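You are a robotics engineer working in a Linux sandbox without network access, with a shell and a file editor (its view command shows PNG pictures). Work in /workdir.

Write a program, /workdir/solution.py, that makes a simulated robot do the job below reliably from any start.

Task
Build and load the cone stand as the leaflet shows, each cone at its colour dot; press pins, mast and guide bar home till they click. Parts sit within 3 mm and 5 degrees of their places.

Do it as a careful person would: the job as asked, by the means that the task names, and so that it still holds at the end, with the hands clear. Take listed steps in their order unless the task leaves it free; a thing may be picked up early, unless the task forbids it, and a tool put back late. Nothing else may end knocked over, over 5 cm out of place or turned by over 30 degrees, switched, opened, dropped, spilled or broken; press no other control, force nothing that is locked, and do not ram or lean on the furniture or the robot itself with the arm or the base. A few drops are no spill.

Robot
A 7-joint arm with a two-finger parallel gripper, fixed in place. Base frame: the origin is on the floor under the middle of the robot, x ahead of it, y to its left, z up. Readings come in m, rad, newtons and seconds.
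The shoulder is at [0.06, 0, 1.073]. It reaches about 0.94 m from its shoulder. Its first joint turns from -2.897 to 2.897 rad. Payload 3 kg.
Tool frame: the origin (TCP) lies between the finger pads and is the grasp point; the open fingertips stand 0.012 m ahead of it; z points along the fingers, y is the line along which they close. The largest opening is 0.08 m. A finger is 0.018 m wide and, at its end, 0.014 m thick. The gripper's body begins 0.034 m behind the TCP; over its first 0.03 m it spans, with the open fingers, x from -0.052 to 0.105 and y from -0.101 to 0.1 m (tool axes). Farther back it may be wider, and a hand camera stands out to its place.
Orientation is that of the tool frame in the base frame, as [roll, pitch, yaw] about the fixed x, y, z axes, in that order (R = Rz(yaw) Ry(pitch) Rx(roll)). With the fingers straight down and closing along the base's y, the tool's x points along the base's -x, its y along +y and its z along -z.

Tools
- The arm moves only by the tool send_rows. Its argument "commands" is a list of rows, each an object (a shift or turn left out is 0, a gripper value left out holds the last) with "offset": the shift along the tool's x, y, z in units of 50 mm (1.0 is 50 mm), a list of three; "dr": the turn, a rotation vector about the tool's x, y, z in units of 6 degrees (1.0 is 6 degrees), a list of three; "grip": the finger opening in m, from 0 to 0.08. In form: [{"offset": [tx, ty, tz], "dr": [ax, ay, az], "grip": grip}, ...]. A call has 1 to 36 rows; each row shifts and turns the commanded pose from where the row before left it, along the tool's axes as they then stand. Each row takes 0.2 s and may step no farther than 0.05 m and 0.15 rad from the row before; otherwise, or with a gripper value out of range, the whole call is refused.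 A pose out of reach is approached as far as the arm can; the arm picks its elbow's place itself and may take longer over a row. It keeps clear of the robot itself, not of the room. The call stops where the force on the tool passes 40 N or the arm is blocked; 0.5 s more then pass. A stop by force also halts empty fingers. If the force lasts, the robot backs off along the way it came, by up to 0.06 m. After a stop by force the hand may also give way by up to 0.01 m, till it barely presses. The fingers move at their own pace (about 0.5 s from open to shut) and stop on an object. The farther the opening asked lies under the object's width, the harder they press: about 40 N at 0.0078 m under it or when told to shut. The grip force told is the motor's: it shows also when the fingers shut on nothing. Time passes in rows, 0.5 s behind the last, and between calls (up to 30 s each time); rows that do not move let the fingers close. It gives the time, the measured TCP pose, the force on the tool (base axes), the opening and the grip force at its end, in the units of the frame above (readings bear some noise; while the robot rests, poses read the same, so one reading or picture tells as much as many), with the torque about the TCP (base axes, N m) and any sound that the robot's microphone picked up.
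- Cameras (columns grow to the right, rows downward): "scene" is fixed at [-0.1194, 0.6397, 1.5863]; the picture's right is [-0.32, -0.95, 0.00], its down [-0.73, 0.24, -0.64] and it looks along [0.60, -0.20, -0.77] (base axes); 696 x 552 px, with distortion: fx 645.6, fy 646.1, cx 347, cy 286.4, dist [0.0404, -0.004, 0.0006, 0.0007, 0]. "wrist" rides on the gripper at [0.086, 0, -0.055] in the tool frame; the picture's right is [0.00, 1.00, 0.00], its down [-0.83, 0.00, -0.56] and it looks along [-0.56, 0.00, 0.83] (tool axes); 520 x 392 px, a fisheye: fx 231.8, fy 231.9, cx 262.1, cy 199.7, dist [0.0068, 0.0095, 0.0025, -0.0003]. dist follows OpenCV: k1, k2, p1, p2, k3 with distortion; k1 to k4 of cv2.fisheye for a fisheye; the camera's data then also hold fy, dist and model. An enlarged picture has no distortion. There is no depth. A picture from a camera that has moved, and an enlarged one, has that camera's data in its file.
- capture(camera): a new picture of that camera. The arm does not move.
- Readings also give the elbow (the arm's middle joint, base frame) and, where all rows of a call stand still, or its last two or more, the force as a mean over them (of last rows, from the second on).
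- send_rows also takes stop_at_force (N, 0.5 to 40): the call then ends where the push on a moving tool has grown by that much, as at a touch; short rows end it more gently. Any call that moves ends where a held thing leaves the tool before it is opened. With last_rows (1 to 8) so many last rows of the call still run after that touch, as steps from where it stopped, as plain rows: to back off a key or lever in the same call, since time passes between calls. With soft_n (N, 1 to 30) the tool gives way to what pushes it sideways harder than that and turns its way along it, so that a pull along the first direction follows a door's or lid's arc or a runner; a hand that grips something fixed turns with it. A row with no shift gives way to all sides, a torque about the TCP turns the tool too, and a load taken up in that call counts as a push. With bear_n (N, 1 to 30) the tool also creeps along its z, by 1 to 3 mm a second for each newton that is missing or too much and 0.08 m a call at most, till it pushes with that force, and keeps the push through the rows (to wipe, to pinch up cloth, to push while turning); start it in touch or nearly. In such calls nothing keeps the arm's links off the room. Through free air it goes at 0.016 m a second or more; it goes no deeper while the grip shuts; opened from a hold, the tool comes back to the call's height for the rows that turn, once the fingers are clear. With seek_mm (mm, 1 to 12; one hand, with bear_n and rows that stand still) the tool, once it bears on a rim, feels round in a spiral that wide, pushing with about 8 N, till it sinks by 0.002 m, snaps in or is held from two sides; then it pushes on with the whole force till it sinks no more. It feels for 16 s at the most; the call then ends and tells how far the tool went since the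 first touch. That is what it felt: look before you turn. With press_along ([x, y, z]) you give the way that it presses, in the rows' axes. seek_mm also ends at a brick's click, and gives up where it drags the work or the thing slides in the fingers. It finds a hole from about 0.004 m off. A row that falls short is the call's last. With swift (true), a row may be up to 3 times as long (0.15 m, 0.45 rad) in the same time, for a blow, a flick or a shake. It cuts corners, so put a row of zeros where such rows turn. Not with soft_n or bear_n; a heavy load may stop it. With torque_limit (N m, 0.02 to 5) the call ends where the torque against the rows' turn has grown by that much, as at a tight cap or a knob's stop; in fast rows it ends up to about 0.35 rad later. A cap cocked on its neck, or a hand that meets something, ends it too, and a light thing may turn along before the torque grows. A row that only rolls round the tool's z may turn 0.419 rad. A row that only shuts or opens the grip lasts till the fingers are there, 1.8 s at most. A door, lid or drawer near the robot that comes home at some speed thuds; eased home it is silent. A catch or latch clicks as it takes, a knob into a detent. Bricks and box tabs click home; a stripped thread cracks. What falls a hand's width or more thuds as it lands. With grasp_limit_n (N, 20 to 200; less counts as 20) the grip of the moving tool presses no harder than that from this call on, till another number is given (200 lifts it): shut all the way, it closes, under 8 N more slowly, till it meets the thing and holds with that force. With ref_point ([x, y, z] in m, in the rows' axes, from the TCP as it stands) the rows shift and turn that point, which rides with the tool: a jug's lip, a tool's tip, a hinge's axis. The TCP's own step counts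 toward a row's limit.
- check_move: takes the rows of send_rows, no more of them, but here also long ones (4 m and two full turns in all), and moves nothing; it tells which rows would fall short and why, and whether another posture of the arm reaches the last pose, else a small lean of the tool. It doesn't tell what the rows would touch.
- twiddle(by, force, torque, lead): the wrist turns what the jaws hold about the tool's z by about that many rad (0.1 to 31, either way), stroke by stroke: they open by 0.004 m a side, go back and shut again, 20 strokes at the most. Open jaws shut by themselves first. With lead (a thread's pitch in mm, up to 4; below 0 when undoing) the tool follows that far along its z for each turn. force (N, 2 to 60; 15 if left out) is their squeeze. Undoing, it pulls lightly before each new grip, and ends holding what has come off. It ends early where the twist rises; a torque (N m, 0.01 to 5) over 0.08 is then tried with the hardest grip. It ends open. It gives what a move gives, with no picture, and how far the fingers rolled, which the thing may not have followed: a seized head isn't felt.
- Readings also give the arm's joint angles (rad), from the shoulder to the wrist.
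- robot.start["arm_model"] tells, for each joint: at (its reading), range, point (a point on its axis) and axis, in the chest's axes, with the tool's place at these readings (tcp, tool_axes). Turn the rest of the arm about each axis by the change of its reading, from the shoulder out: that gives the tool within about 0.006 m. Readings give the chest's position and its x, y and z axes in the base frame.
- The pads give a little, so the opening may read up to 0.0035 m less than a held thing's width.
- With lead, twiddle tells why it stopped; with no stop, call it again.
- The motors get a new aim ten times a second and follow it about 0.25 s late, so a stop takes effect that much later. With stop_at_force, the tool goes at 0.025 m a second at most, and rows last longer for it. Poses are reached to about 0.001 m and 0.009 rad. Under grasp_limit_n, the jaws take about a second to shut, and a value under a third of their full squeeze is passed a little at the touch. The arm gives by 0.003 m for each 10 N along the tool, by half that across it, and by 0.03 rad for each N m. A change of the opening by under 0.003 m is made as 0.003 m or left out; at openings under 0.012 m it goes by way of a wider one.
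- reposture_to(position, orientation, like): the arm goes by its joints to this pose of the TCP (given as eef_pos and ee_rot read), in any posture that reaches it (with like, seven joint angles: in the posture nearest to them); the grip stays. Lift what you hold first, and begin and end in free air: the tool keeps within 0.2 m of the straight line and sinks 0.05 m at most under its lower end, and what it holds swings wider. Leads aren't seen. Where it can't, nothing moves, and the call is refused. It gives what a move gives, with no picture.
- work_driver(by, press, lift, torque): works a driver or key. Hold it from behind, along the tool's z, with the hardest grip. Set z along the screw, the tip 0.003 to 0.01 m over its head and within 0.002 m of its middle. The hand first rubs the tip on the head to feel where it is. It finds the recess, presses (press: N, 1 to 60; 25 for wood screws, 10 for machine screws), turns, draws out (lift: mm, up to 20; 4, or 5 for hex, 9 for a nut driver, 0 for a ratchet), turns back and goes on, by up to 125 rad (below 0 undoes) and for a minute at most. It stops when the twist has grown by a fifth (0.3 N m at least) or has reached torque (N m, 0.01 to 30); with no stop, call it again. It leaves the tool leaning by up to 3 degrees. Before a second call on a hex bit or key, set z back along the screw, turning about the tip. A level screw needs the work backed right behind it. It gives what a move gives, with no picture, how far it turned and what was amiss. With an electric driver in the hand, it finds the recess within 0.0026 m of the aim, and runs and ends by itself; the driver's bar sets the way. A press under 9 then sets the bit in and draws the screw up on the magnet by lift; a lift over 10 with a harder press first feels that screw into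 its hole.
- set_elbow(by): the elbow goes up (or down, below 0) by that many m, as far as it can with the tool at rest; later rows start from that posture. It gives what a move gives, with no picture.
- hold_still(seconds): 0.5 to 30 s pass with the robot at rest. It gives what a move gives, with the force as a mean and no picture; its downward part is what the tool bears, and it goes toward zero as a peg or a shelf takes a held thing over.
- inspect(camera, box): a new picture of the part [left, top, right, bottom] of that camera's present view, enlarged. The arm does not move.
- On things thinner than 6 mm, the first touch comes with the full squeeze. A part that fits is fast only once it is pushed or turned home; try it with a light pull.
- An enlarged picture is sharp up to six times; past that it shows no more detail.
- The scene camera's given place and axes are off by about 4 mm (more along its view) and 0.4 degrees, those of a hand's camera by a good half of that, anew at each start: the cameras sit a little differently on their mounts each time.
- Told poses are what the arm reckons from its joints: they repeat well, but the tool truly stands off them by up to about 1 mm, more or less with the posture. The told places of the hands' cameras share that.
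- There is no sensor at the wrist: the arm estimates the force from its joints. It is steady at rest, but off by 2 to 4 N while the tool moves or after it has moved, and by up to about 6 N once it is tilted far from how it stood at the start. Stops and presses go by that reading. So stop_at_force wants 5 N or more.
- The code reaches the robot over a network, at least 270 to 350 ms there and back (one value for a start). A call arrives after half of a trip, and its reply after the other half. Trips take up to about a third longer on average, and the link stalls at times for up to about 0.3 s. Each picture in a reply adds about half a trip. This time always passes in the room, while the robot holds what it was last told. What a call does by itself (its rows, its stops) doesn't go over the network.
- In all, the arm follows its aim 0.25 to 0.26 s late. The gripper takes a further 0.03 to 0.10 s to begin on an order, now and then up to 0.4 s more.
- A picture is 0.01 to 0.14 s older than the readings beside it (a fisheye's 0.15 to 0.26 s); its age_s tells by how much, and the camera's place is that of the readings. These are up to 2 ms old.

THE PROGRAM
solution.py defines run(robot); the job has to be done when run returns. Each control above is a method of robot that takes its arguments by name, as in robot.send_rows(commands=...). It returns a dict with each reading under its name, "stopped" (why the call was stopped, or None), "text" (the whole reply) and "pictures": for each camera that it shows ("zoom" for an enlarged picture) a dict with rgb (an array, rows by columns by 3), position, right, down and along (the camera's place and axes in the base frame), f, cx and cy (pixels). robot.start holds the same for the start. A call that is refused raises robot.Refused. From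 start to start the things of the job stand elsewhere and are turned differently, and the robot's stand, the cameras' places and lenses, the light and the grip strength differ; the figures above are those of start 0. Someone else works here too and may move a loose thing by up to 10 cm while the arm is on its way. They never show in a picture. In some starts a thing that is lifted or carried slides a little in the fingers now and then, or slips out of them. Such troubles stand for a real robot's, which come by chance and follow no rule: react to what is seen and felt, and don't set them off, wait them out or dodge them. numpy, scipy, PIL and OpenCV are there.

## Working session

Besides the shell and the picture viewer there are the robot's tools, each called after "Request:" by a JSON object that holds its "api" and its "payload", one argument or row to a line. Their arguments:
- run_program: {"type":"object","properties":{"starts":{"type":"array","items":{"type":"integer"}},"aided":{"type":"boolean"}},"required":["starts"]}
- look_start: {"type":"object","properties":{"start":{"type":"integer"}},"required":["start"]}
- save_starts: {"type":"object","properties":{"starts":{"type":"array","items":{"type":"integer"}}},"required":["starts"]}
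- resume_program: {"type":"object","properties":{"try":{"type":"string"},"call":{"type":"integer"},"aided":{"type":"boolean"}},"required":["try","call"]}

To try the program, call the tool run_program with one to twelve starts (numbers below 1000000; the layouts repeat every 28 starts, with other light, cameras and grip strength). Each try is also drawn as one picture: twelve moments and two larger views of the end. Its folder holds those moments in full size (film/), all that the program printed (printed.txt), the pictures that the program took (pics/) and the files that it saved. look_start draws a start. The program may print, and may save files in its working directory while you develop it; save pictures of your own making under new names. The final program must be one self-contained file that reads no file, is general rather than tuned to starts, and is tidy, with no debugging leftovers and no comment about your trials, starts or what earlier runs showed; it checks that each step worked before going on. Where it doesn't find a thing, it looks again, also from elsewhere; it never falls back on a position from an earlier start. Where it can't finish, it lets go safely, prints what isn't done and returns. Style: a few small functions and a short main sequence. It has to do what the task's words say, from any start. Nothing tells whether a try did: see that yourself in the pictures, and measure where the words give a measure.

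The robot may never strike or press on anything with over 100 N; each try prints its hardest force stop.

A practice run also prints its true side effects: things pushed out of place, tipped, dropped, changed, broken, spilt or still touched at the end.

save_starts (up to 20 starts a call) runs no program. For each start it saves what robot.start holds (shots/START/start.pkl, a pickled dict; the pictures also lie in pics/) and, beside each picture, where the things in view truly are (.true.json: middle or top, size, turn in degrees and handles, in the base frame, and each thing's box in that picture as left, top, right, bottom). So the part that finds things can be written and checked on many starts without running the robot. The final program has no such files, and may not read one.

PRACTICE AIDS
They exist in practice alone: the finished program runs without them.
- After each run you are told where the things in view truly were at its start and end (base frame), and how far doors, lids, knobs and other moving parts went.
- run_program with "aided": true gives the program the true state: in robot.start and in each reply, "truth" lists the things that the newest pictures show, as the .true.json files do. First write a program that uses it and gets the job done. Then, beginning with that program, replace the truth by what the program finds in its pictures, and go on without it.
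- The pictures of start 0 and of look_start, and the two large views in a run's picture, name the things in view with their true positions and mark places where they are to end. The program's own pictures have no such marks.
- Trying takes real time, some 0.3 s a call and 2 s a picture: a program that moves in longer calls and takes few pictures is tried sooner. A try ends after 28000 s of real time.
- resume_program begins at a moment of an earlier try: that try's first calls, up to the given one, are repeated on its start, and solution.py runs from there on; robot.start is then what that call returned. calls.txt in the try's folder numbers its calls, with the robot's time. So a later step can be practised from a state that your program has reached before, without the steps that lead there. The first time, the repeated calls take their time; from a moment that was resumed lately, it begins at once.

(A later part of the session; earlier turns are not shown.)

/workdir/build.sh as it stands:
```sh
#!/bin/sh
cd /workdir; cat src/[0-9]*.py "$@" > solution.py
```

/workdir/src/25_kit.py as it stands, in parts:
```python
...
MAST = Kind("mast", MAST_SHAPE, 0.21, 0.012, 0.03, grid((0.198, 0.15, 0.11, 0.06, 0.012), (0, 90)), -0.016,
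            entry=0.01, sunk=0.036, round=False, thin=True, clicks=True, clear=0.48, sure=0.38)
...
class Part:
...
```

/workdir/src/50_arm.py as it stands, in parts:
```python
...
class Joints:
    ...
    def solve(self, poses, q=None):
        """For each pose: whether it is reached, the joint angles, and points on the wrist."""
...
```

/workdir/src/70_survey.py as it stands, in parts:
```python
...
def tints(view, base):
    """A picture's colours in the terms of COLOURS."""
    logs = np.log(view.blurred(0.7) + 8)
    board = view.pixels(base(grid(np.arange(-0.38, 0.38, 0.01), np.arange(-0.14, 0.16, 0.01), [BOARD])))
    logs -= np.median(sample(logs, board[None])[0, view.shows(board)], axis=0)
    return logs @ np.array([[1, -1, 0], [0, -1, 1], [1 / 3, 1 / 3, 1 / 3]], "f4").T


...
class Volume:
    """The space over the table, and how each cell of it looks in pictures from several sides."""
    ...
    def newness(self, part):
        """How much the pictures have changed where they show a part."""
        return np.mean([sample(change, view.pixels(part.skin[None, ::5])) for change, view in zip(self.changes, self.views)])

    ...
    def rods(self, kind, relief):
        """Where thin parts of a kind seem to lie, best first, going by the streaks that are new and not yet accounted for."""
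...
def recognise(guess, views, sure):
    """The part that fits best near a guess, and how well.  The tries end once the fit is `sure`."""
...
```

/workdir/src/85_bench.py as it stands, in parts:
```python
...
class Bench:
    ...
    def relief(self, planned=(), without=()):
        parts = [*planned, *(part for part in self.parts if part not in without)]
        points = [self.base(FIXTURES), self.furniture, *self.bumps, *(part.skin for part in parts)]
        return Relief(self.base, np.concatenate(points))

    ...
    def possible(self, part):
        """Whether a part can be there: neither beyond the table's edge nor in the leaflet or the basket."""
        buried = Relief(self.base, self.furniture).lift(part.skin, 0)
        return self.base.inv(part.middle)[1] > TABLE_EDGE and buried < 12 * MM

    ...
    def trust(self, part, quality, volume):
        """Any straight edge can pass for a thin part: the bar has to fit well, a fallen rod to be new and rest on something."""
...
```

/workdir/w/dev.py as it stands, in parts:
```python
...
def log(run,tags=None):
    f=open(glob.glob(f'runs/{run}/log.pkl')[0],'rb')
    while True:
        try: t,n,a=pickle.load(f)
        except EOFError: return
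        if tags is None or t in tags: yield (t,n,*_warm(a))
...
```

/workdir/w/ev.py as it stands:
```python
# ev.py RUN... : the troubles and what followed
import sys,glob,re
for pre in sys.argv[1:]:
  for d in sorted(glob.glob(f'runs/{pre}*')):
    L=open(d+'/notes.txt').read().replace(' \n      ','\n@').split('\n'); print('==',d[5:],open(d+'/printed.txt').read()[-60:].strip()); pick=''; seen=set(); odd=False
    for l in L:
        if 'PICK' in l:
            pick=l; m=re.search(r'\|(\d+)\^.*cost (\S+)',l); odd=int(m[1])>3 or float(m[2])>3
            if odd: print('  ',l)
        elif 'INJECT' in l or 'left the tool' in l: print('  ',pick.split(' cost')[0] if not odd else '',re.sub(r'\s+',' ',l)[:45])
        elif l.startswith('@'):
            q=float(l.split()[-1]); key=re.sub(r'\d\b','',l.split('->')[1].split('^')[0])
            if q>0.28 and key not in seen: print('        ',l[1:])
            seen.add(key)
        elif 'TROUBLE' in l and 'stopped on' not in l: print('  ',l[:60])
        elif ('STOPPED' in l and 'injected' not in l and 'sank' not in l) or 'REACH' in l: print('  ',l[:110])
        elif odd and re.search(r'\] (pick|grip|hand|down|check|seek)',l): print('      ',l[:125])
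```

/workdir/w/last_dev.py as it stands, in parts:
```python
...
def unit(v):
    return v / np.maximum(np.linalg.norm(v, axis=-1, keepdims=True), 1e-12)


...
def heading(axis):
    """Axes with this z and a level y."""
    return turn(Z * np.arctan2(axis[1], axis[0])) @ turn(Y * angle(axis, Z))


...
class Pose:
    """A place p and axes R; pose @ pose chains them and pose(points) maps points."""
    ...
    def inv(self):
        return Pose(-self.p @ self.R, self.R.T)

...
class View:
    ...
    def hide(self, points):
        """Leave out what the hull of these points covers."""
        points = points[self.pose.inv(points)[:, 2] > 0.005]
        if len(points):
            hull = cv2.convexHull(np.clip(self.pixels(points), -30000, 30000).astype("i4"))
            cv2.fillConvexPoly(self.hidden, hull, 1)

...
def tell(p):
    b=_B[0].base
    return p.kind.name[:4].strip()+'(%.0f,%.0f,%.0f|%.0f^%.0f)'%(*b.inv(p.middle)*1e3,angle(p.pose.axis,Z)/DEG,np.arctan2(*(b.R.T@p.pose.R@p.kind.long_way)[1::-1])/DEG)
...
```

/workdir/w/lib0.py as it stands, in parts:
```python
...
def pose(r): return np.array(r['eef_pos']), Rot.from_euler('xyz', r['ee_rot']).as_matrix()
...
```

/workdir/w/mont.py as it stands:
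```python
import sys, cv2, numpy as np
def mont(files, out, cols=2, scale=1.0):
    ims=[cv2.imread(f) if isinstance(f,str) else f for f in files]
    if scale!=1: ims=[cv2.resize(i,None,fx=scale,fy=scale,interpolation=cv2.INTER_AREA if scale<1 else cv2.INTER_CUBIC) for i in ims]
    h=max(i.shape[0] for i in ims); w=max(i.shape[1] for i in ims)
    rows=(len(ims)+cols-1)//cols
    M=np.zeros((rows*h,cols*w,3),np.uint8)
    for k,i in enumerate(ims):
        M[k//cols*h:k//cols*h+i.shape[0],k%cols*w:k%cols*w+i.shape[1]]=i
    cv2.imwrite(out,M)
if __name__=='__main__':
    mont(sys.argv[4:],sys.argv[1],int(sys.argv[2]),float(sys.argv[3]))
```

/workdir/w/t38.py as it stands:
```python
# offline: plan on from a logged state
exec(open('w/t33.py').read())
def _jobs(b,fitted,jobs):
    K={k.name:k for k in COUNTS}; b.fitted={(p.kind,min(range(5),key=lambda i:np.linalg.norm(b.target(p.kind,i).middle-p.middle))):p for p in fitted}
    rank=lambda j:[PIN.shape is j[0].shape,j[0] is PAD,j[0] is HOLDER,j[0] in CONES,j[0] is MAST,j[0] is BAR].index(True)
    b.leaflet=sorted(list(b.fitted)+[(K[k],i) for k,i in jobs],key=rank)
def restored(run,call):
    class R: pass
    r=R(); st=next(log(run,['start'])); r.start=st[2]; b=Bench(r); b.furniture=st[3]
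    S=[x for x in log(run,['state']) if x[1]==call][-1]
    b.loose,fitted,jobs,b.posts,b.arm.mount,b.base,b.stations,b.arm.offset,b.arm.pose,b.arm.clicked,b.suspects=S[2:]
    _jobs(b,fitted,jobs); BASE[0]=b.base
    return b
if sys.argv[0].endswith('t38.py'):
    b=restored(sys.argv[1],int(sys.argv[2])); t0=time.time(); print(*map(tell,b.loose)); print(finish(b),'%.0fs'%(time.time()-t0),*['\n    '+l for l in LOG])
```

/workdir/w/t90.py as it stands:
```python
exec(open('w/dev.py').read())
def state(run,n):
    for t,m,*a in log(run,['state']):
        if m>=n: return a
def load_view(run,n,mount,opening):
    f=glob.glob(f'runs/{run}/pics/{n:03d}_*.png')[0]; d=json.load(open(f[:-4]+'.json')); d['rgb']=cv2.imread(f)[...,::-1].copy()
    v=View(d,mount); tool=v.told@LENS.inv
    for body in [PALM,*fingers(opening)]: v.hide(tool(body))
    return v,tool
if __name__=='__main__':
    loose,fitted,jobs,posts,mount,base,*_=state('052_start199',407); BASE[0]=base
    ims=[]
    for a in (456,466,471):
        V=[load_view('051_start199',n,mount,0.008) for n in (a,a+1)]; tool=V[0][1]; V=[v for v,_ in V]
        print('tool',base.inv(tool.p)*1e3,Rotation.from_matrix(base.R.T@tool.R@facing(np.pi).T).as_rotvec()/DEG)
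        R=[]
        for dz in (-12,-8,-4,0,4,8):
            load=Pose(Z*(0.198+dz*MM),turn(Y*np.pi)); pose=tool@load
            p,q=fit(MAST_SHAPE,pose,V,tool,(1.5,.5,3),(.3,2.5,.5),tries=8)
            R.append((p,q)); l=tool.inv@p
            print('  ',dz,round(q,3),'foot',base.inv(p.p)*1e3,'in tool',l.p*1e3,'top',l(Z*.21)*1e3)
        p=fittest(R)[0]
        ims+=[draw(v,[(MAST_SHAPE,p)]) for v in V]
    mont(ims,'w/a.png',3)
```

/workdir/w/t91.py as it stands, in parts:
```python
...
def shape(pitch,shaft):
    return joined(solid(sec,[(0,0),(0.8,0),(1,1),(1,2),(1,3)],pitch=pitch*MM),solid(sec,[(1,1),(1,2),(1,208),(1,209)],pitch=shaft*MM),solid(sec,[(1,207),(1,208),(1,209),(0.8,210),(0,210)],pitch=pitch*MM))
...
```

```bash
cd /workdir; cat > w/t95.py <<'E'
import sys; args=sys.argv[1:]; sys.argv=sys.argv[:1]
exec(open('w/t38.py').read())
exec(open('w/t90.py').read().split("if __name__")[0].split('\n',1)[1])
b=restored('052_start199',407); base=b.base; mount=b.arm.mount; R='051_start199'
L=lambda ns:[load_view(R,n,mount,0.08)[0] for n in ns]
nums=sorted(int(f.split('/')[-1][:3]) for f in glob.glob(f'runs/{R}/pics/*.png'))
first=[tints(v,base) for v in L((2,6,9,13,16,20))]
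b.loose=[x for x in b.loose if x.kind is not MAST]
true=Part(MAST,base@Pose((.068,.169,-.0165),heading(np.array([-np.cos(.14),np.sin(.14),0])))@Pose(-Z*.105))
for wide,n in (((481,483,485,487,490,494),5),((535,538,540,542,544,548),4),((583,585,587,589,591,596),4),((631,633,635,637,639,643),4),((685,687,689,691,696,698),5)):
    views=L(wide); close=[x for x in nums if x>wide[-1]][:6*n]
    for v,p in itertools.product(views,b.parts): v.hide(p.skin)
    vol=Volume(base,views,first); print(wide[0],'rods',[tell(p) for p in itertools.islice(vol.rods(MAST,b.relief()),3)])
    for i in range(n):
        V=L(close[i::n])
        # where the crops point
        A=np.zeros((3,3)); c=np.zeros(3)
        for v in V:
            if v.model=='fisheye': continue
            d=unit(v.pose.R@np.r_[(np.array(v.rgb.shape[1::-1])/2-v.centre)/v.f,1]); P=np.eye(3)-np.outer(d,d); A+=P; c+=P@v.pose.p
        m=base.inv(np.linalg.solve(A,c))*1e3
        p,q=recognise(true,V,0.38) if np.linalg.norm(m[:2]-(70,170))<90 else (true,0)
        print('    crop at',m.round(),tell(p),round(q,2),'trust',round(b.trust(p,q,vol),2),'new',round(vol.newness(p),2),b.possible(p))
E
python3 w/t95.py
```

```text
481 rods ['mast(69,169,-22|91^-8)', 'mast(241,-105,-18|89^0)', 'mast(238,-154,-0|72^-178)']
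    crop at [169. 131. 114.] mast(68,169,-16|90^172) 0 trust 0.0 new 0.88 True
    crop at [  0.  55. 123.] mast(68,169,-16|90^172) 0 trust 0.0 new 0.88 True
    crop at [ 79. 177. -29.] mast(66,170,-17|89^173) 0.4 trust 0.43 new 0.88 True
    crop at [ 246. -136.  -34.] mast(68,169,-16|90^172) 0 trust 0.0 new 0.88 True
    crop at [ 232. -180.  -12.] mast(68,169,-16|90^172) 0 trust 0.0 new 0.88 True
535 rods ['mast(70,167,-20|89^-9)', 'mast(243,-106,-17|88^180)', 'mast(17,212,-31|91^179)']
    crop at [ 75. 180. -22.] mast(66,170,-18|90^171) 0.58 trust 0.6 new 0.86 True
    crop at [ 78. 178. -27.] mast(66,170,-18|90^171) 0.57 trust 0.59 new 0.86 True
    crop at [ 249. -115.  -23.] mast(68,169,-16|90^172) 0 trust 0.0 new 0.87 True
    crop at [ 254. -181.  -20.] mast(68,169,-16|90^172) 0 trust 0.0 new 0.87 True
583 rods ['mast(72,167,-19|90^-9)', 'mast(241,-106,-20|89^-180)', 'mast(-205,-147,2|109^176)']
    crop at [ 74. 180. -22.] mast(66,170,-17|90^171) 0.58 trust 0.59 new 0.86 True
    crop at [ 83. 178. -29.] mast(66,170,-18|89^172) 0.4 trust 0.42 new 0.87 True
    crop at [ 246. -136.  -34.] mast(68,169,-16|90^172) 0 trust 0.0 new 0.86 True
    crop at [-191. -169.  -12.] mast(68,169,-16|90^172) 0 trust 0.0 new 0.86 True
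631 rods ['mast(70,168,-21|91^-8)', 'mast(243,-106,-20|91^179)', 'mast(626,170,41|102^20)']
    crop at [ 82. 177. -24.] mast(66,170,-17|90^171) 0.58 trust 0.6 new 0.86 True
    crop at [ 63. 179. -27.] mast(66,170,-17|90^171) 0.57 trust 0.59 new 0.86 True
    crop at [ 244. -135.  -33.] mast(68,169,-16|90^172) 0 trust 0.0 new 0.87 True
    crop at [ 281. -184.  -17.] mast(68,169,-16|90^172) 0 trust 0.0 new 0.87 True
685 rods ['mast(124,157,-15|85^-14)', 'mast(241,-106,-18|91^-0)', 'mast(561,398,75|80^-148)']
    crop at [ 74. 179. -24.] mast(70,174,-17|90^168) 0.46 trust 0.42 new 0.76 True
    crop at [217. 178. -20.] mast(68,169,-16|90^172) 0 trust 0.0 new 0.78 True
    crop at [139. 172. -28.] mast(69,174,-17|90^168) 0.52 trust 0.47 new 0.76 True
    crop at [ 250. -114.  -21.] mast(68,169,-16|90^172) 0 trust 0.0 new 0.78 True
    crop at [543. 393.  83.] mast(68,169,-16|90^172) 0 trust 0.0 new 0.78 True
```

```bash
cd /workdir; ./build.sh w/dbg.py
```

```text
(no output)
```

Request:
{"api": "run_program", "payload": {
  "starts": [204,205,206,207,208,209,224,226,229,230],
  "aided": true
}}

```text
start 204: the program ran to its end; ended at 740 s after 365 calls; force stops 0; side effects: none; picture: runs/055_start204/film.png
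truly, at the start (base frame, m): felt pad middle [0.598, 0.414, 0.76], turned -45.0 degrees; cone holder middle [0.335, 0.359, 0.769], turned -144.0 degrees; overlock cone middle [0.094, 0.691, 0.804], turned 151.0 degrees; felt pad middle [0.663, 0.349, 0.76], turned -45.0 degrees; cone holder middle [0.452, 0.315, 0.769], turned 164.0 degrees; overlock cone middle [0.236, 0.682, 0.804], turned -146.0 degrees; felt pad middle [0.534, 0.35, 0.76], turned -45.0 degrees; cone holder middle [0.484, 0.242, 0.769], turned -180.0 degrees; overlock cone middle [0.117, 0.595, 0.804], turned -158.0 degrees; felt pad middle [0.599, 0.285, 0.76], turned -45.0 degrees; cone holder middle [0.563, 0.103, 0.755], turned -55.0 degrees; overlock cone middle [0.124, 0.817, 0.804], turned 155.0 degrees; spool pin middle [0.173, 0.513, 0.791], turned -45.0 degrees; spool pin middle [0.209, 0.477, 0.791], turned -45.0 degrees; spool pin middle [0.244, 0.442, 0.791], turned -45.0 degrees; spool pin middle [0.279, 0.407, 0.791], turned -45.0 degrees
truly, at the end (base frame, m): felt pad middle [0.424, 0.406, 0.775], turned 177.0 degrees; overlock cone middle [0.257, 0.572, 0.834], turned 136.0 degrees; felt pad middle [0.368, 0.461, 0.775], turned 30.0 degrees; overlock cone middle [0.313, 0.517, 0.834], turned -126.0 degrees; felt pad middle [0.313, 0.516, 0.775], turned -12.0 degrees; overlock cone middle [0.368, 0.461, 0.834], turned -162.0 degrees; felt pad middle [0.258, 0.572, 0.775], turned 13.0 degrees; overlock cone middle [0.423, 0.406, 0.834], turned 155.0 degrees; guide mast middle [0.381, 0.53, 0.86], turned 135.0 degrees; thread guide bar middle [0.381, 0.53, 0.967], turned -45.0 degrees; cone stand base middle [0.352, 0.5, 0.765], turned -45.0 degrees; cone stand kit board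 middle [0.35, 0.499, 0.757], turned -45.0 degrees
The stand is built and loaded.

start 205: the program ran to its end; ended at 692 s after 355 calls; force stops 0; side effects: none; picture: runs/055_start205/film.png
truly, at the start (base frame, m): felt pad middle [0.703, 0.378, 0.76], turned -45.0 degrees; cone holder middle [0.445, 0.311, 0.769], turned -45.0 degrees; overlock cone middle [0.099, 0.635, 0.804], turned -59.0 degrees; felt pad middle [0.769, 0.313, 0.76], turned -45.0 degrees; cone holder middle [0.585, 0.253, 0.769], turned 150.0 degrees; overlock cone middle [0.231, 0.687, 0.804], turned 64.0 degrees; felt pad middle [0.64, 0.315, 0.76], turned -45.0 degrees; cone holder middle [0.49, 0.261, 0.769], turned 159.0 degrees; overlock cone middle [0.247, 0.587, 0.804], turned -45.0 degrees; felt pad middle [0.705, 0.25, 0.76], turned -45.0 degrees; cone holder middle [0.681, 0.076, 0.755], turned -132.0 degrees; overlock cone middle [0.267, 0.771, 0.804], turned 62.0 degrees; spool pin middle [0.279, 0.477, 0.791], turned -45.0 degrees; spool pin middle [0.315, 0.442, 0.791], turned -45.0 degrees; spool pin middle [0.35, 0.407, 0.791], turned -45.0 degrees; spool pin middle [0.385, 0.371, 0.791], turned -45.0 degrees
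truly, at the end (base frame, m): felt pad middle [0.529, 0.37, 0.775], turned -9.0 degrees; overlock cone middle [0.364, 0.537, 0.834], turned -81.0 degrees; felt pad middle [0.474, 0.426, 0.775], turned 25.0 degrees; overlock cone middle [0.42, 0.481, 0.834], turned 91.0 degrees; felt pad middle [0.419, 0.482, 0.775], turned 5.0 degrees; overlock cone middle [0.475, 0.427, 0.834], turned -95.0 degrees; felt pad middle [0.364, 0.537, 0.775], turned 20.0 degrees; overlock cone middle [0.53, 0.371, 0.834], turned 63.0 degrees; guide mast middle [0.487, 0.495, 0.86], turned 136.0 degrees; thread guide bar middle [0.487, 0.495, 0.967], turned -44.0 degrees; cone stand base middle [0.458, 0.465, 0.765], turned -45.0 degrees; cone stand kit board middle [0.456, 0.463, 0.757], turned -45.0 degrees
The stand is built and loaded.

start 206: the program ran to its end; ended at 737 s after 371 calls; force stops 0; side effects: none; picture: runs/055_start206/film.png
truly, at the start (base frame, m): felt pad middle [0.704, 0.449, 0.76], turned -45.0 degrees; cone holder middle [0.413, 0.413, 0.769], turned -114.0 degrees; overlock cone middle [0.2, 0.791, 0.804], turned 71.0 degrees; felt pad middle [0.769, 0.384, 0.76], turned -45.0 degrees; cone holder middle [0.521, 0.33, 0.769], turned -54.0 degrees; overlock cone middle [0.332, 0.742, 0.804], turned -45.0 degrees; felt pad middle [0.64, 0.385, 0.76], turned -45.0 degrees; cone holder middle [0.595, 0.313, 0.769], turned -60.0 degrees; overlock cone middle [0.159, 0.631, 0.804], turned 32.0 degrees; felt pad middle [0.705, 0.32, 0.76], turned -45.0 degrees; cone holder middle [0.616, 0.203, 0.769], turned -93.0 degrees; overlock cone middle [0.301, 0.832, 0.804], turned -16.0 degrees; spool pin middle [0.279, 0.548,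 0.791], turned -45.0 degrees; spool pin middle [0.315, 0.513, 0.791], turned -45.0 degrees; spool pin middle [0.35, 0.477, 0.791], turned -45.0 degrees; spool pin middle [0.385, 0.442, 0.791], turned -45.0 degrees
truly, at the end (base frame, m): felt pad middle [0.473, 0.497, 0.775], turned -173.0 degrees; overlock cone middle [0.364, 0.608, 0.834], turned 54.0 degrees; felt pad middle [0.529, 0.442, 0.775], turned 141.0 degrees; overlock cone middle [0.42, 0.552, 0.834], turned -30.0 degrees; felt pad middle [0.363, 0.607, 0.775], turned -13.0 degrees; cone holder middle [0.529, 0.442, 0.799], turned -44.0 degrees; overlock cone middle [0.474, 0.497, 0.834], turned 2.0 degrees; felt pad middle [0.418, 0.552, 0.775], turned 4.0 degrees; overlock cone middle [0.528, 0.443, 0.834], turned 17.0 degrees; guide mast middle [0.487, 0.565, 0.86], turned -45.0 degrees; thread guide bar middle [0.487, 0.565, 0.967], turned -45.0 degrees; cone stand base middle [0.458, 0.536, 0.765], turned -45.0 degrees; cone stand kit board middle [0.456, 0.534, 0.757], turned -45.0 degrees
The stand is built and loaded.

start 207: the program ran to its end; ended at 638 s after 332 calls; force stops 0; side effects: none; picture: runs/055_start207/film.png
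truly, at the start (base frame, m): felt pad middle [0.598, 0.414, 0.76], turned -45.0 degrees; cone holder middle [0.353, 0.333, 0.769], turned -103.0 degrees; overlock cone middle [0.04, 0.718, 0.804], turned -145.0 degrees; felt pad middle [0.663, 0.349, 0.76], turned -45.0 degrees; cone holder middle [0.403, 0.304, 0.769], turned -45.0 degrees; overlock cone middle [0.252, 0.721, 0.804], turned 98.0 degrees; felt pad middle [0.534, 0.35, 0.76], turned -45.0 degrees; cone holder middle [0.445, 0.24, 0.769], turned -45.0 degrees; overlock cone middle [0.116, 0.594, 0.804], turned -103.0 degrees; felt pad middle [0.599, 0.285, 0.76], turned -45.0 degrees; cone holder middle [0.509, 0.164, 0.769], turned -22.0 degrees; overlock cone middle [0.094, 0.791, 0.804], turned 144.0 degrees; spool pin middle [0.173, 0.513, 0.791], turned -45.0 degrees; spool pin middle [0.209, 0.477, 0.791], turned -45.0 degrees; spool pin middle [0.244, 0.442, 0.791], turned -45.0 degrees; spool pin middle [0.279, 0.407, 0.791], turned -45.0 degrees
truly, at the end (base frame, m): felt pad middle [0.424, 0.406, 0.775], turned -107.0 degrees; overlock cone middle [0.258, 0.571, 0.834], turned -163.0 degrees; felt pad middle [0.369, 0.461, 0.775], turned 26.0 degrees; cone holder middle [0.368, 0.461, 0.799], turned 12.0 degrees; overlock cone middle [0.313, 0.517, 0.834], turned 115.0 degrees; felt pad middle [0.258, 0.571, 0.775], turned 2.0 degrees; overlock cone middle [0.368, 0.461, 0.834], turned -122.0 degrees; felt pad middle [0.313, 0.517, 0.775], turned 4.0 degrees; overlock cone middle [0.424, 0.406, 0.834], turned 156.0 degrees; guide mast middle [0.381, 0.53, 0.86], turned 135.0 degrees; thread guide bar middle [0.381, 0.53, 0.967], turned -46.0 degrees; cone stand base middle [0.352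, 0.5, 0.765], turned -45.0 degrees; cone stand kit board middle [0.35, 0.499, 0.757], turned -45.0 degrees
The stand is built and loaded.

start 208: the program ran to its end; ended at 681 s after 351 calls; force stops 0; side effects: none; picture: runs/055_start208/film.png
truly, at the start (base frame, m): felt pad middle [0.739, 0.414, 0.76], turned -45.0 degrees; cone holder middle [0.468, 0.369, 0.769], turned -122.0 degrees; overlock cone middle [0.19, 0.716, 0.804], turned 134.0 degrees; felt pad middle [0.804, 0.349, 0.76], turned -45.0 degrees; cone holder middle [0.61, 0.225, 0.769], turned 75.0 degrees; overlock cone middle [0.351, 0.663, 0.804], turned 14.0 degrees; felt pad middle [0.675, 0.35, 0.76], turned -45.0 degrees; cone holder middle [0.643, 0.289, 0.769], turned -2.0 degrees; overlock cone middle [0.263, 0.569, 0.804], turned -168.0 degrees; felt pad middle [0.74, 0.285, 0.76], turned -45.0 degrees; cone holder middle [0.676, 0.185, 0.769], turned 80.0 degrees; overlock cone middle [0.367, 0.771, 0.804], turned 113.0 degrees; spool pin middle [0.315, 0.513, 0.791], turned -45.0 degrees; spool pin middle [0.35, 0.477, 0.791], turned -45.0 degrees; spool pin middle [0.385, 0.442, 0.791], turned -45.0 degrees; spool pin middle [0.421, 0.407, 0.791], turned -45.0 degrees
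truly, at the end (base frame, m): felt pad middle [0.509, 0.462, 0.775], turned 2.0 degrees; overlock cone middle [0.4, 0.571, 0.834], turned 137.0 degrees; felt pad middle [0.564, 0.406, 0.775], turned -7.0 degrees; overlock cone middle [0.455, 0.517, 0.834], turned 35.0 degrees; felt pad middle [0.455, 0.516, 0.775], turned 1.0 degrees; overlock cone middle [0.509, 0.461, 0.834], turned 163.0 degrees; felt pad middle [0.399, 0.572, 0.775], turned 13.0 degrees; overlock cone middle [0.564, 0.405, 0.834], turned 42.0 degrees; guide mast middle [0.523, 0.53, 0.86], turned -45.0 degrees; thread guide bar middle [0.523, 0.53, 0.967], turned 135.0 degrees; cone stand base middle [0.493, 0.5, 0.765], turned -45.0 degrees; cone stand kit board middle [0.492, 0.499, 0.757], turned -45.0 degrees
The stand is built and loaded.

start 209: the program ran to its end; ended at 797 s after 424 calls; force stops 0; side effects: none; picture: runs/055_start209/film.png
truly, at the start (base frame, m): felt pad middle [0.704, 0.308, 0.76], turned -45.0 degrees; cone holder middle [0.445, 0.253, 0.769], turned 56.0 degrees; overlock cone middle [0.208, 0.642, 0.804], turned -104.0 degrees; felt pad middle [0.769, 0.243, 0.76], turned -45.0 degrees; cone holder middle [0.544, 0.188, 0.769], turned -158.0 degrees; overlock cone middle [0.335, 0.614, 0.804], turned 151.0 degrees; felt pad middle [0.64, 0.244, 0.76], turned -45.0 degrees; cone holder middle [0.593, 0.149, 0.769], turned 52.0 degrees; overlock cone middle [0.274, 0.559, 0.804], turned -144.0 degrees; felt pad middle [0.705, 0.179, 0.76], turned -45.0 degrees; cone holder middle [0.781, 0.145, 0.765], turned 111.0 degrees; overlock cone middle [0.297, 0.714, 0.804], turned 12.0 degrees; spool pin middle [0.279, 0.407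, 0.791], turned -45.0 degrees; spool pin middle [0.315, 0.371, 0.791], turned -45.0 degrees; spool pin middle [0.35, 0.336, 0.791], turned -45.0 degrees; spool pin middle [0.385, 0.301, 0.791], turned -45.0 degrees
truly, at the end (base frame, m): felt pad middle [0.53, 0.301, 0.775], turned -73.0 degrees; overlock cone middle [0.364, 0.466, 0.834], turned -120.0 degrees; felt pad middle [0.474, 0.356, 0.775], turned -37.0 degrees; overlock cone middle [0.419, 0.411, 0.834], turned 179.0 degrees; felt pad middle [0.363, 0.465, 0.775], turned 5.0 degrees; overlock cone middle [0.474, 0.356, 0.834], turned 146.0 degrees; felt pad middle [0.419, 0.411, 0.775], turned 20.0 degrees; overlock cone middle [0.53, 0.301, 0.834], turned -27.0 degrees; guide mast middle [0.487, 0.424, 0.86], turned -45.0 degrees; thread guide bar middle [0.487, 0.424, 0.967], turned 135.0 degrees; cone stand base middle [0.458, 0.394, 0.765], turned -45.0 degrees; cone stand kit board middle [0.456, 0.393, 0.757], turned -45.0 degrees
The stand is built and loaded.

start 224: the program ran to its end; ended at 790 s after 397 calls; force stops 1, the hardest at 40 N; side effects: none; picture: runs/055_start224/film.png
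truly, at the start (base frame, m): felt pad middle [0.739, 0.414, 0.76], turned -45.0 degrees; cone holder middle [0.623, 0.316, 0.769], turned -141.0 degrees; overlock cone middle [0.234, 0.712, 0.804], turned -45.0 degrees; felt pad middle [0.804, 0.349, 0.76], turned -45.0 degrees; cone holder middle [0.537, 0.318, 0.769], turned 0.0 degrees; overlock cone middle [0.366, 0.667, 0.804], turned -132.0 degrees; felt pad middle [0.675, 0.35, 0.76], turned -45.0 degrees; cone holder middle [0.634, 0.25, 0.769], turned -162.0 degrees; overlock cone middle [0.236, 0.584, 0.804], turned 112.0 degrees; felt pad middle [0.74, 0.285, 0.76], turned -45.0 degrees; cone holder middle [0.46, 0.341, 0.769], turned -146.0 degrees; overlock cone middle [0.301, 0.774, 0.804], turned -45.0 degrees; spool pin middle [0.315, 0.513, 0.791], turned -45.0 degrees; spool pin middle [0.35, 0.477, 0.791], turned -45.0 degrees; spool pin middle [0.385, 0.442, 0.791], turned -45.0 degrees; spool pin middle [0.421, 0.407, 0.791], turned -45.0 degrees
truly, at the end (base frame, m): felt pad middle [0.564, 0.406, 0.775], turned -64.0 degrees; overlock cone middle [0.399, 0.571, 0.834], turned -55.0 degrees; felt pad middle [0.51, 0.462, 0.775], turned 75.0 degrees; overlock cone middle [0.455, 0.517, 0.834], turned -112.0 degrees; felt pad middle [0.398, 0.571, 0.775], turned 5.0 degrees; overlock cone middle [0.51, 0.461, 0.834], turned 89.0 degrees; felt pad middle [0.454, 0.516, 0.775], turned 0.0 degrees; overlock cone middle [0.565, 0.406, 0.834], turned -121.0 degrees; guide mast middle [0.523, 0.53, 0.86], turned -45.0 degrees; thread guide bar middle [0.523, 0.53, 0.967], turned -45.0 degrees; cone stand base middle [0.493, 0.5, 0.765], turned -45.0 degrees; cone stand kit board middle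 [0.492, 0.499, 0.757], turned -45.0 degrees
The stand is built and loaded.

start 226: the program ran to its end; ended at 696 s after 342 calls; force stops 0; side effects: none; picture: runs/055_start226/film.png
truly, at the start (base frame, m): felt pad middle [0.633, 0.378, 0.76], turned -45.0 degrees; cone holder middle [0.509, 0.173, 0.769], turned 164.0 degrees; overlock cone middle [0.107, 0.688, 0.804], turned 47.0 degrees; felt pad middle [0.698, 0.313, 0.76], turned -45.0 degrees; cone holder middle [0.489, 0.25, 0.769], turned -46.0 degrees; overlock cone middle [0.25, 0.694, 0.804], turned -168.0 degrees; felt pad middle [0.569, 0.315, 0.76], turned -45.0 degrees; cone holder middle [0.557, 0.228, 0.769], turned -167.0 degrees; overlock cone middle [0.071, 0.581, 0.804], turned -53.0 degrees; felt pad middle [0.634, 0.25, 0.76], turned -45.0 degrees; cone holder middle [0.316, 0.278, 0.764], turned 122.0 degrees; overlock cone middle [0.177, 0.762, 0.804], turned 49.0 degrees; spool pin middle [0.209, 0.477, 0.791], turned -45.0 degrees; spool pin middle [0.244, 0.442, 0.791], turned -45.0 degrees; spool pin middle [0.279, 0.407, 0.791], turned -45.0 degrees; spool pin middle [0.315, 0.371, 0.791], turned -45.0 degrees
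truly, at the end (base frame, m): felt pad middle [0.459, 0.37, 0.775], turned -6.0 degrees; overlock cone middle [0.294, 0.537, 0.834], turned 36.0 degrees; felt pad middle [0.404, 0.426, 0.775], turned 22.0 degrees; overlock cone middle [0.349, 0.481, 0.834], turned 178.0 degrees; felt pad middle [0.349, 0.481, 0.775], turned -11.0 degrees; overlock cone middle [0.404, 0.425, 0.834], turned -53.0 degrees; felt pad middle [0.293, 0.537, 0.775], turned 24.0 degrees; overlock cone middle [0.459, 0.37, 0.834], turned -29.0 degrees; guide mast middle [0.417, 0.494, 0.86], turned 135.0 degrees; thread guide bar middle [0.417, 0.494, 0.967], turned -45.0 degrees; cone stand base middle [0.387, 0.465, 0.765], turned -45.0 degrees; cone stand kit board middle [0.385, 0.463, 0.757], turned -45.0 degrees
The stand is built and loaded.

start 229: the program ran to its end; ended at 970 s after 458 calls; force stops 0; side effects: none; picture: runs/055_start229/film.png
truly, at the start (base frame, m): felt pad middle [0.704, 0.449, 0.76], turned -45.0 degrees; cone holder middle [0.486, 0.353, 0.769], turned 55.0 degrees; overlock cone middle [0.15, 0.636, 0.804], turned 92.0 degrees; felt pad middle [0.769, 0.384, 0.76], turned -45.0 degrees; cone holder middle [0.682, 0.526, 0.769], turned -67.0 degrees; overlock cone middle [0.332, 0.742, 0.804], turned -45.0 degrees; felt pad middle [0.64, 0.385, 0.76], turned -45.0 degrees; cone holder middle [0.565, 0.312, 0.769], turned -172.0 degrees; overlock cone middle [0.257, 0.684, 0.804], turned -46.0 degrees; felt pad middle [0.705, 0.32, 0.76], turned -45.0 degrees; cone holder middle [0.415, 0.404, 0.769], turned 82.0 degrees; overlock cone middle [0.226, 0.766, 0.804], turned -52.0 degrees; spool pin middle [0.279, 0.548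, 0.791], turned -45.0 degrees; spool pin middle [0.315, 0.513, 0.791], turned -45.0 degrees; spool pin middle [0.35, 0.477, 0.791], turned -45.0 degrees; spool pin middle [0.385, 0.442, 0.791], turned -45.0 degrees
truly, at the end (base frame, m): felt pad middle [0.53, 0.442, 0.775], turned -79.0 degrees; overlock cone middle [0.364, 0.608, 0.834], turned 74.0 degrees; felt pad middle [0.474, 0.498, 0.775], turned 26.0 degrees; overlock cone middle [0.419, 0.552, 0.834], turned -37.0 degrees; felt pad middle [0.419, 0.552, 0.775], turned -2.0 degrees; overlock cone middle [0.474, 0.497, 0.834], turned -85.0 degrees; felt pad middle [0.363, 0.607, 0.775], turned 7.0 degrees; overlock cone middle [0.53, 0.443, 0.834], turned -129.0 degrees; guide mast middle [0.487, 0.565, 0.86], turned 135.0 degrees; thread guide bar middle [0.487, 0.565, 0.967], turned -45.0 degrees; cone stand base middle [0.458, 0.536, 0.765], turned -45.0 degrees; cone stand kit board middle [0.456, 0.534, 0.757], turned -45.0 degrees
The stand is built and loaded.

start 230: the program ran to its end; ended at 737 s after 367 calls; force stops 0; side effects: none; picture: runs/055_start230/film.png
truly, at the start (base frame, m): felt pad middle [0.633, 0.378, 0.76], turned -45.0 degrees; cone holder middle [0.39, 0.32, 0.769], turned 26.0 degrees; overlock cone middle [0.058, 0.676, 0.804], turned -55.0 degrees; felt pad middle [0.698, 0.313, 0.76], turned -45.0 degrees; cone holder middle [0.543, 0.253, 0.769], turned 58.0 degrees; overlock cone middle [0.211, 0.625, 0.804], turned -48.0 degrees; felt pad middle [0.569, 0.315, 0.76], turned -45.0 degrees; cone holder middle [0.426, 0.269, 0.769], turned 156.0 degrees; overlock cone middle [0.153, 0.534, 0.804], turned 54.0 degrees; felt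 pad middle [0.634, 0.25, 0.76], turned -45.0 degrees; cone holder middle [0.549, 0.088, 0.769], turned 56.0 degrees; overlock cone middle [0.223, 0.795, 0.804], turned -35.0 degrees; spool pin middle [0.209, 0.477, 0.791], turned -45.0 degrees; spool pin middle [0.244, 0.442, 0.791], turned -45.0 degrees; spool pin middle [0.279, 0.407, 0.791], turned -45.0 degrees; spool pin middle [0.315, 0.371, 0.791], turned -45.0 degrees
truly, at the end (base frame, m): felt pad middle [0.459, 0.371, 0.775], turned -7.0 degrees; overlock cone middle [0.292, 0.535, 0.834], turned -58.0 degrees; felt pad middle [0.403, 0.426, 0.775], turned 25.0 degrees; overlock cone middle [0.348, 0.481, 0.834], turned -64.0 degrees; felt pad middle [0.293, 0.537, 0.775], turned 4.0 degrees; overlock cone middle [0.403, 0.425, 0.834], turned 74.0 degrees; felt pad middle [0.348, 0.481, 0.775], turned 0.0 degrees; overlock cone middle [0.459, 0.371, 0.834], turned -108.0 degrees; guide mast middle [0.416, 0.494, 0.86], turned 135.0 degrees; thread guide bar middle [0.416, 0.494, 0.967], turned -45.0 degrees; cone stand base middle [0.387, 0.465, 0.765], turned -45.0 degrees; cone stand kit board middle [0.385, 0.463, 0.757], turned -45.0 degrees
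The stand is built and loaded.
```

```bash
cd /workdir; python3 w/ev.py 055 | cut -c1-150
```

```text
== 055_start204 The stand is built and loaded.
   [96] PICK felt(328,39,-11|0^137) [101] STOPPED stopped in row 2: the held thin
   [130] PICK felt(328,129,-11|0^-135) [135] STOPPED stopped in row 2: the held thin
   [147] PICK felt(236,129,-11|0^-162) [152] STOPPED stopped in row 2: the held thin
   [210] PICK hold(432,-115,-16|99^-10) cost 4.99 rise 3 -10 49
       [212] pick q 0.66 [-1.2  0.6  0.8] 0.937
       [215] grip 0.0312 31.0 [-0.1 -0.1  0.1]
       [218] hand q 0.60 0.60 [-0.2  0.  -0.2] [-0.3 -0.2 -0.2] [ 0.5 -0.  -0. ] 0.0312 31.0
       [224] down -1.2 of 0.0 [0.7 0.1] [0.6, -1.9, 5.1] False 165 50
       [228] check q 0.53 [ 0.3 -0.   0.1] [ 0.4 -0.  57.3]
== 055_start205 The stand is built and loaded.
   [94] PICK felt(328,38,-11|0^115) [99] STOPPED stopped in row 4: the held thing
   [113] PICK felt(236,39,-11|0^129) [118] STOPPED stopped in row 4: the held thin
   [132] PICK felt(328,128,-11|0^154) [137] STOPPED stopped in row 4: the held thin
   [207] PICK hold(434,-101,-16|98^-5) cost 4.95 rise 3 -5 48
       [209] pick q 0.64 [-2.   0.8  0.8] 0.3845
       [212] grip 0.0315 28.8 [-0.3  0.3 -0.1]
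       [215] hand q 0.62 0.62 [-0.1  0.  -0.2] [-0.1 -0.2 -0.2] [ 0.7  0.1 -0. ] 0.0315 29.0
       [219] down -0.5 of 0.0 [ 0.4 -0. ] [0.2, -0.5, 6.4] False 165 50
       [223] check q 0.53 [-0.   0.1  0.3] [ 0.3  0.2 57.3]
== 055_start206 The stand is built and loaded.
   [232] PICK guid(-30,135,-1|5^0) cost 0.76 rise 0 -180 5
       [239] pick q 0.37 [ 0.  -1.6  1.2] 4.5154
       [242] grip 0.0155 28.5 [-0.7  0.5 -0.3]
       [246] hand q 0.39 0.39 [0.4 0.1 0.2] [ 0.2 -0.1  0.2] [ 0.6 -0.4  0.3] 0.0155 29.0
       [253] check q 0.30 [-0.4  0.4 -0.3] [ 0.4 -1.  57.3]
== 055_start207 The stand is built and loaded.
   [98] PICK felt(236,39,-11|0^132) [103] STOPPED stopped in row 2: the held thin
   [130] PICK felt(328,128,-11|0^109) [135] STOPPED stopped in row 3: the held thin
   [144] PICK felt(236,129,-11|0^107) [149] STOPPED stopped in row 2: the held thin
== 055_start208 The stand is built and loaded.
   [94] PICK felt(328,39,-11|0^123) [99] STOPPED stopped in row 4: the held thing
   [129] PICK felt(236,129,-11|0^119) [134] STOPPED stopped in row 4: the held thin
   [148] PICK felt(328,129,-11|0^127) [153] STOPPED stopped in row 3: the held thin
== 055_start209 The stand is built and loaded.
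   [101] PICK felt(236,39,-11|0^145) [106] STOPPED stopped in row 4: the held thin
   [202] TROUBLE it is no longer where it was
         hold(305,-65,-12|0^180) -> hold(305,-65,-2|0^-91) 0.66
   [266] PICK hold(406,70,-7|21^-4) cost 1.11 rise 0 39 15
       [268] pick q 0.56 [-1.2 -1.1  1.3] 1.9813
       [271] grip 0.0326 33.1 [ 0.3  0.8 -0.2]
       [273] hand q 0.62 0.62 [-0.  -0.1  0. ] [-0. -0.  0.] [-0.2  0.  -0. ] 0.0326 33.1
       [275] down 4.9 of 5.0 [-0.2  0.1] [-1.0, 0.0, 1.4] False 90 9
       [279] check q 0.47 [-0.4 -0.1  0.6] [-0.1 -0.7 57.3]
   [279] PICK guid(-30,135,-0|8^-0) cost 0.63 rise 0 180 8
       [286] pick q 0.36 [-0.1 -1.7  1.1] 8.1625
       [289] grip 0.015 32.9 [-0.2 -0.7 -0.2]
       [293] hand q 0.48 0.48 [ 0.8 -0.2  0.7] [0.9 0.2 0.7] [-1.   0.3  0.1] 0.015 32.8
       [300] check q 0.29 [-0.1 -0.2 -0.2] [ 0.  -0.7 57.3]
== 055_start224 The stand is built and loaded.
   [35]   STOPPED stopped in row 2: the force on the tool passed its limit at 40 N (the readings are from after t
   [127] PICK felt(236,39,-11|0^160) [132] STOPPED stopped in row 2: the held thin
   [143] PICK felt(328,39,-11|0^120) [148] STOPPED stopped in row 2: the held thin
   [157] PICK felt(329,130,-11|0^0) [162] STOPPED stopped in row 2: the held thin
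   [171] PICK felt(235,129,-11|0^-86) [176] STOPPED stopped in row 2: the held thin
   [256] PICK guid(-26,135,-1|6^-0) cost 0.61 rise 0 180 6
       [263] pick q 0.38 [-4.  -1.7  1.3] 5.4676
       [266] grip 0.0153 44.9 [ 0.1  0.6 -0.2]
       [270] hand q 0.45 0.45 [1.5 0.  0.1] [ 1.5 -0.2  0.1] [0.6 0.2 0.1] 0.0153 45.0
       [277] check q 0.31 [ 0.5 -0.1  0.1] [ 0.3 -0.8 57.3]
== 055_start226 The stand is built and loaded.
   [107] PICK felt(236,39,-11|0^128) [112] STOPPED stopped in row 3: the held thin
   [128] PICK felt(328,128,-11|0^115) [133] STOPPED stopped in row 4: the held thin
   [142] PICK felt(235,129,-11|0^112) [147] STOPPED stopped in row 4: the held thin
   [200] PICK hold(82,-166,-8|18^-102) cost 0.81 rise 0 107 10
       [202] pick q 0.51 [-0.7 -0.2  1. ] 0.0591
       [205] grip 0.0325 43.6 [0.3 0.5 0.6]
       [207] hand q 0.49 0.49 [ 0.2 -0.2  0.1] [ 0.  -0.3  0.1] [ 0.3 -0.3  0. ] 0.0325 44.0
       [210] down 2.8 of 2.7 [ 0.5 -0.1] [0.9, 0.8, -0.1] False 150 20
       [214] check q 0.36 [ 0.5 -0.5  0.1] [ 0.3 -0.1 57.3]
   [214] PICK guid(-30,135,-1|4^0) cost 0.59 rise 0 -180 4
       [221] pick q 0.39 [-0.  -1.1  1.2] 4.0697
       [224] grip 0.0153 43.7 [-0.3  0.1 -0.7]
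       [228] hand q 0.48 0.48 [ 1.1 -0.3  0.7] [ 1.  -0.3  0.7] [-0.2 -0.2  0.2] 0.0153 43.7
       [235] check q 0.34 [ 0.8  0.5 -0.6] [ 0.  -0.5 57.3]
== 055_start229 The stand is built and loaded.
         purp(-295,-130,33|0^-180) -> purp(-289,-130,33|0^-177) 0.55
   [160] PICK felt(235,39,-11|0^47) [165] STOPPED stopped in row 4: the held thin
   [179] PICK felt(329,130,-11|0^-11) [184] STOPPED stopped in row 4: the held thin
   [193] PICK felt(235,129,-11|0^4) [198] STOPPED stopped in row 4: the held thin
   [256] PICK mast(166,129,83|0^164) cost 5.70 rise 0 180 60
       [259] pick q 0.79 [ 1.5 -1.9  0. ] 0.5762
       [262] grip 0.0079 36.5 [0.6 0.5 0.4]
       [268] hand q 0.34 0.78 [ 1.1  0.4 -1.2] [ 1.4  2.4 -0.7] [-0.4  0.2 -0.4] 0.0079 36.1
       [275] check q 0.45 [ 0.8  1.4 -5.9] [ 40.3 -40.7   1.6]
   [377] PICK mast(270,-59,-16|90^-45) cost 4.92 rise 12 -45 45
       [380] pick q 0.47 [-0.2  0.1  0.2] 0.3337
       [383] grip 0.0075 36.1 [-0.2  0.5 -2.8]
       [387] hand q 0.48 0.48 [2.  0.  0.2] [ 0.6 -0.   1.6] [ 0.2 -0.6  0.2] 0.0075 35.6
       [392] down 1.0 of 0.0 [ 0.4 -0.5] [0.8, -2.3, 4.6] False -180 44
       [399] check q 0.41 [-0.   0.1  1.2] [ 0.2  0.  57.3]
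== 055_start230 The stand is built and loaded.
   [111] PICK felt(328,38,-11|0^61) [116] STOPPED stopped in row 4: the held thin
   [130] PICK felt(328,128,-11|0^108) [135] STOPPED stopped in row 4: the held thin
```

```bash
cd /workdir; sed -n 3,32p runs/055_start224/notes.txt | cut -c1-170; echo; grep -h "settle" runs/055*/notes.txt | awk '{print $3}' | sort | uniq -c; grep -h "peck\|seek" runs/055*/notes.txt | cut -c1-100; grep -n -B3 -A3 "PICK mast" runs/055_start229/notes.txt | cut -c1-150 | head -30
```

```text
[20] PICK pin(-84,-102,21|0^3) cost 0.80 rise 0 108 0
[22] pick q 0.68 [-1.1  1.4  0.3] 2.4182
[25] grip 0.0078 45.3 [-0.5 -0.1  0.1]
[27] hand q 0.72 0.72 [ 2.5  0.7 -1.3] [ 3.5  0.5 -1.3] [ 0.1  0.8 -0. ] 0.0078 44.5
[28]     settle 0 [ 0.1  0.1 -0. ]
[29] down 6.3 of 0.0 [-0.3 -0.2] [-0.8, -1.4, 1.8] False 105 2
[30] press [-0.   0.1  0. ] [-1.1, -2.4, 5.0] False
[31] press [ 0.4  0.1 -0.1] [-2.2, -4.2, 11.0] False
[32] press [ 0.1  0.4 -0.4] [-1.4, -2.5, 15.6] False
[33] press [ 0.5  0.3 -0.9] [-3.8, -2.7, 19.0] False
[34] press [ 0.8  0.9 -1.2] [-3.8, -2.7, 23.2] False
[35]   STOPPED stopped in row 2: the force on the tool passed its limit at 40 N (the readings are from after the stop); the commanded pose is now the measured one
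[35] press [-0.   0.6 -4. ] [-0.8, 0.1, 1.2] False
[40] check q 0.71 [-0.5  0.3  1.6] [-0.2 -0.9 57.3]
[40] PICK pin(-118,-0,29|1^-100) cost 1.60 rise 0 105 1
[42] pick q 0.74 [0.1 0.1 0.3] 0.5821
[45] grip 0.0078 45.4 [ 0.3 -0.1 -0. ]
[47] hand q 0.71 0.71 [1.5 0.  0. ] [1.9 0.1 0. ] [-0.   0.3 -0. ] 0.0078 45.1
[53]     settle 4 [-0.1 -0.5  0. ]
[54] down 4.7 of 0.0 [-0.2 -0.6] [-1.4, -0.9, 0.2] False 105 1
[55] press [-0.1  0.2  0. ] [-2.3, -2.6, 3.9] False
[56] press [-0.3  0.8 -0.2] [-1.9, -1.7, 8.0] False
[57] press [-0.2  0.7 -0.3] [-3.3, -3.5, 13.3] False
[58]   HEARD snap
[58] press [ 0.5  0.1 -3.9] [-3.4, -1.6, 13.3] True
[63] check q 0.73 [-0.4  0.3  1. ] [ 0.2 -0.9 57.3]
[63] PICK pin(-35,-102,21|0^153) cost 0.80 rise 0 93 0
[65] pick q 0.67 [-0.7  1.1  0.4] 2.1655
[68] grip 0.0081 45.0 [-0.9 -0.4 -0.2]
[70] hand q 0.71 0.71 [ 2.1 -0.  -0.7] [ 3.2 -0.2 -0.7] [ 0.1  0.8 -0. ] 0.0081 44.9

     62 0
     27 1
     15 2
     10 3
     68 4
[73] seek stopped in row 2: it sank and bears again, or is held from two sides; the commanded pose i
[327] peck 0.0 1.5539 [0.5, 0.8, 4.0]
[317] peck 0.0 1.0982 [-0.9, 1.7, 1.1]
[345] seek stopped in row 2: it sank and bears again, or is held from two sides; the commanded pose 
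[49] seek stopped in row 2: it sank and bears again, or is held from two sides; the commanded pose i
[334] peck 0.0 1.5229 [-0.6, 1.7, 3.9]
[297] peck 0.0 1.4343 [0.1, 0.4, 2.2]
[314] peck 0.0 1.6508 [-0.8, 0.8, 3.4]
[341] seek stopped in row 2: it sank and bears again, or is held from two sides; the commanded pose 
[33] seek stopped in row 2: it sank and bears again, or is held from two sides; the commanded pose i
[388] peck 0.0 1.3994 [-0.7, 1.2, 3.6]
[360] peck 0.0 1.3787 [-1.6, -1.6, 4.1]
[388] seek None
[305] peck 0.0 1.21 [0.5, -0.1, 3.7]
[92] seek stopped in row 2: it sank and bears again, or is held from two sides; the commanded pose i
[120] seek stopped in row 2: it sank and bears again, or is held from two sides; the commanded pose 
[392] peck 0.0 0.9965 [0.8, -2.3, 4.6]
[416] peck 0.0 -0.4232 [-0.1, 0.2, 3.1]
[329] peck 0.0 1.1726 [0.0, -0.6, 1.4]
[358] seek stopped in row 2: it sank and bears again, or is held from two sides; the commanded pose 
109-[251]     settle 0 [0.4 0.2 0. ]
110-[252] down 4.2 of 4.1 [-0.7  0.3] [1.1, 0.2, 3.7] False 120 1
111-[256] check q 0.50 [-0.2 -0.3  0.5] [ 0.4 -0.3 57.3]
112:[256] PICK mast(166,129,83|0^164) cost 5.70 rise 0 180 60
113-[259] pick q 0.79 [ 1.5 -1.9  0. ] 0.5762
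114-[262] grip 0.0079 36.5 [0.6 0.5 0.4]
115-[268] hand q 0.34 0.78 [ 1.1  0.4 -1.2] [ 1.4  2.4 -0.7] [-0.4  0.2 -0.4] 0.0079 36.1
--
155-[372]     settle 3 [ 0.2 -0.3 -0. ]
156-[373] down -1.2 of 0.0 [-0.8  1. ] [1.8, 0.1, 4.4] False 45 10
157-[377] check q 0.66 [-1.   0.3 -0.1] [ 0.3  0.4 57.3]
158:[377] PICK mast(270,-59,-16|90^-45) cost 4.92 rise 12 -45 45
159-[380] pick q 0.47 [-0.2  0.1  0.2] 0.3337
160-[383] grip 0.0075 36.1 [-0.2  0.5 -2.8]
161-[387] hand q 0.48 0.48 [2.  0.  0.2] [ 0.6 -0.   1.6] [ 0.2 -0.6  0.2] 0.0075 35.6
--
163-[392] peck 0.0 0.9965 [0.8, -2.3, 4.6]
164-[392] down 1.0 of 0.0 [ 0.4 -0.5] [0.8, -2.3, 4.6] False -180 44
165-[399] check q 0.41 [-0.   0.1  1.2] [ 0.2  0.  57.3]
166:[399] PICK mast(0,58,90|0^7) cost 1.01 rise 0 -179 0
167-[402] pick q 0.55 [-0.3 -0.  -0.5] 0.0595
168-[405] grip 0.0079 36.4 [-0.3  0.2 -0.5]
169-[408] hand q 0.44 0.44 [ 0.8 -0.   1.5] [0.5 0.1 1.5] [-0.  -0.1  0.4] 0.0079 36.3
```

```bash
cd /workdir; cat > w/t96.py <<'E'
exec(open('w/dev.py').read())
import re
M=[]; SEQ=[]
for d in sorted(glob.glob('runs/055*')):
    Q={n:np.array(p) for t,n,name,q,p,r,*_ in log(d[5:],['q'])}
    for l in open(d+'/notes.txt'):
        m=re.match(r'\[(\d+)\]\s+settle (\d) \[(.*)\]',l)
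        if m:
            v=np.array(m[3].split(),float); M.append((int(m[2]),np.linalg.norm(v))); n=int(m[1])
            if m[2]=='4' and np.linalg.norm(v)>0.4: SEQ.append((np.array([Q[k] for k in range(n-5,n+1)])-Q[n-5])[1:,:2]*1e3)
M=np.array(M); print(np.percentile(M[M[:,0]==4,1],[10,50,90,100]))
np.set_printoptions(precision=1)
for s in SEQ[:14]: print(*s)
E
python3 w/t96.py
```

```text
Traceback (most recent call last):
  File "/workdir/w/t96.py", line 10, in <module>
    if m[2]=='4' and np.linalg.norm(v)>0.4: SEQ.append((np.array([Q[k] for k in range(n-5,n+1)])-Q[n-5])[1:,:2]*1e3)
                                                                  ~^^^
KeyError: 254
```

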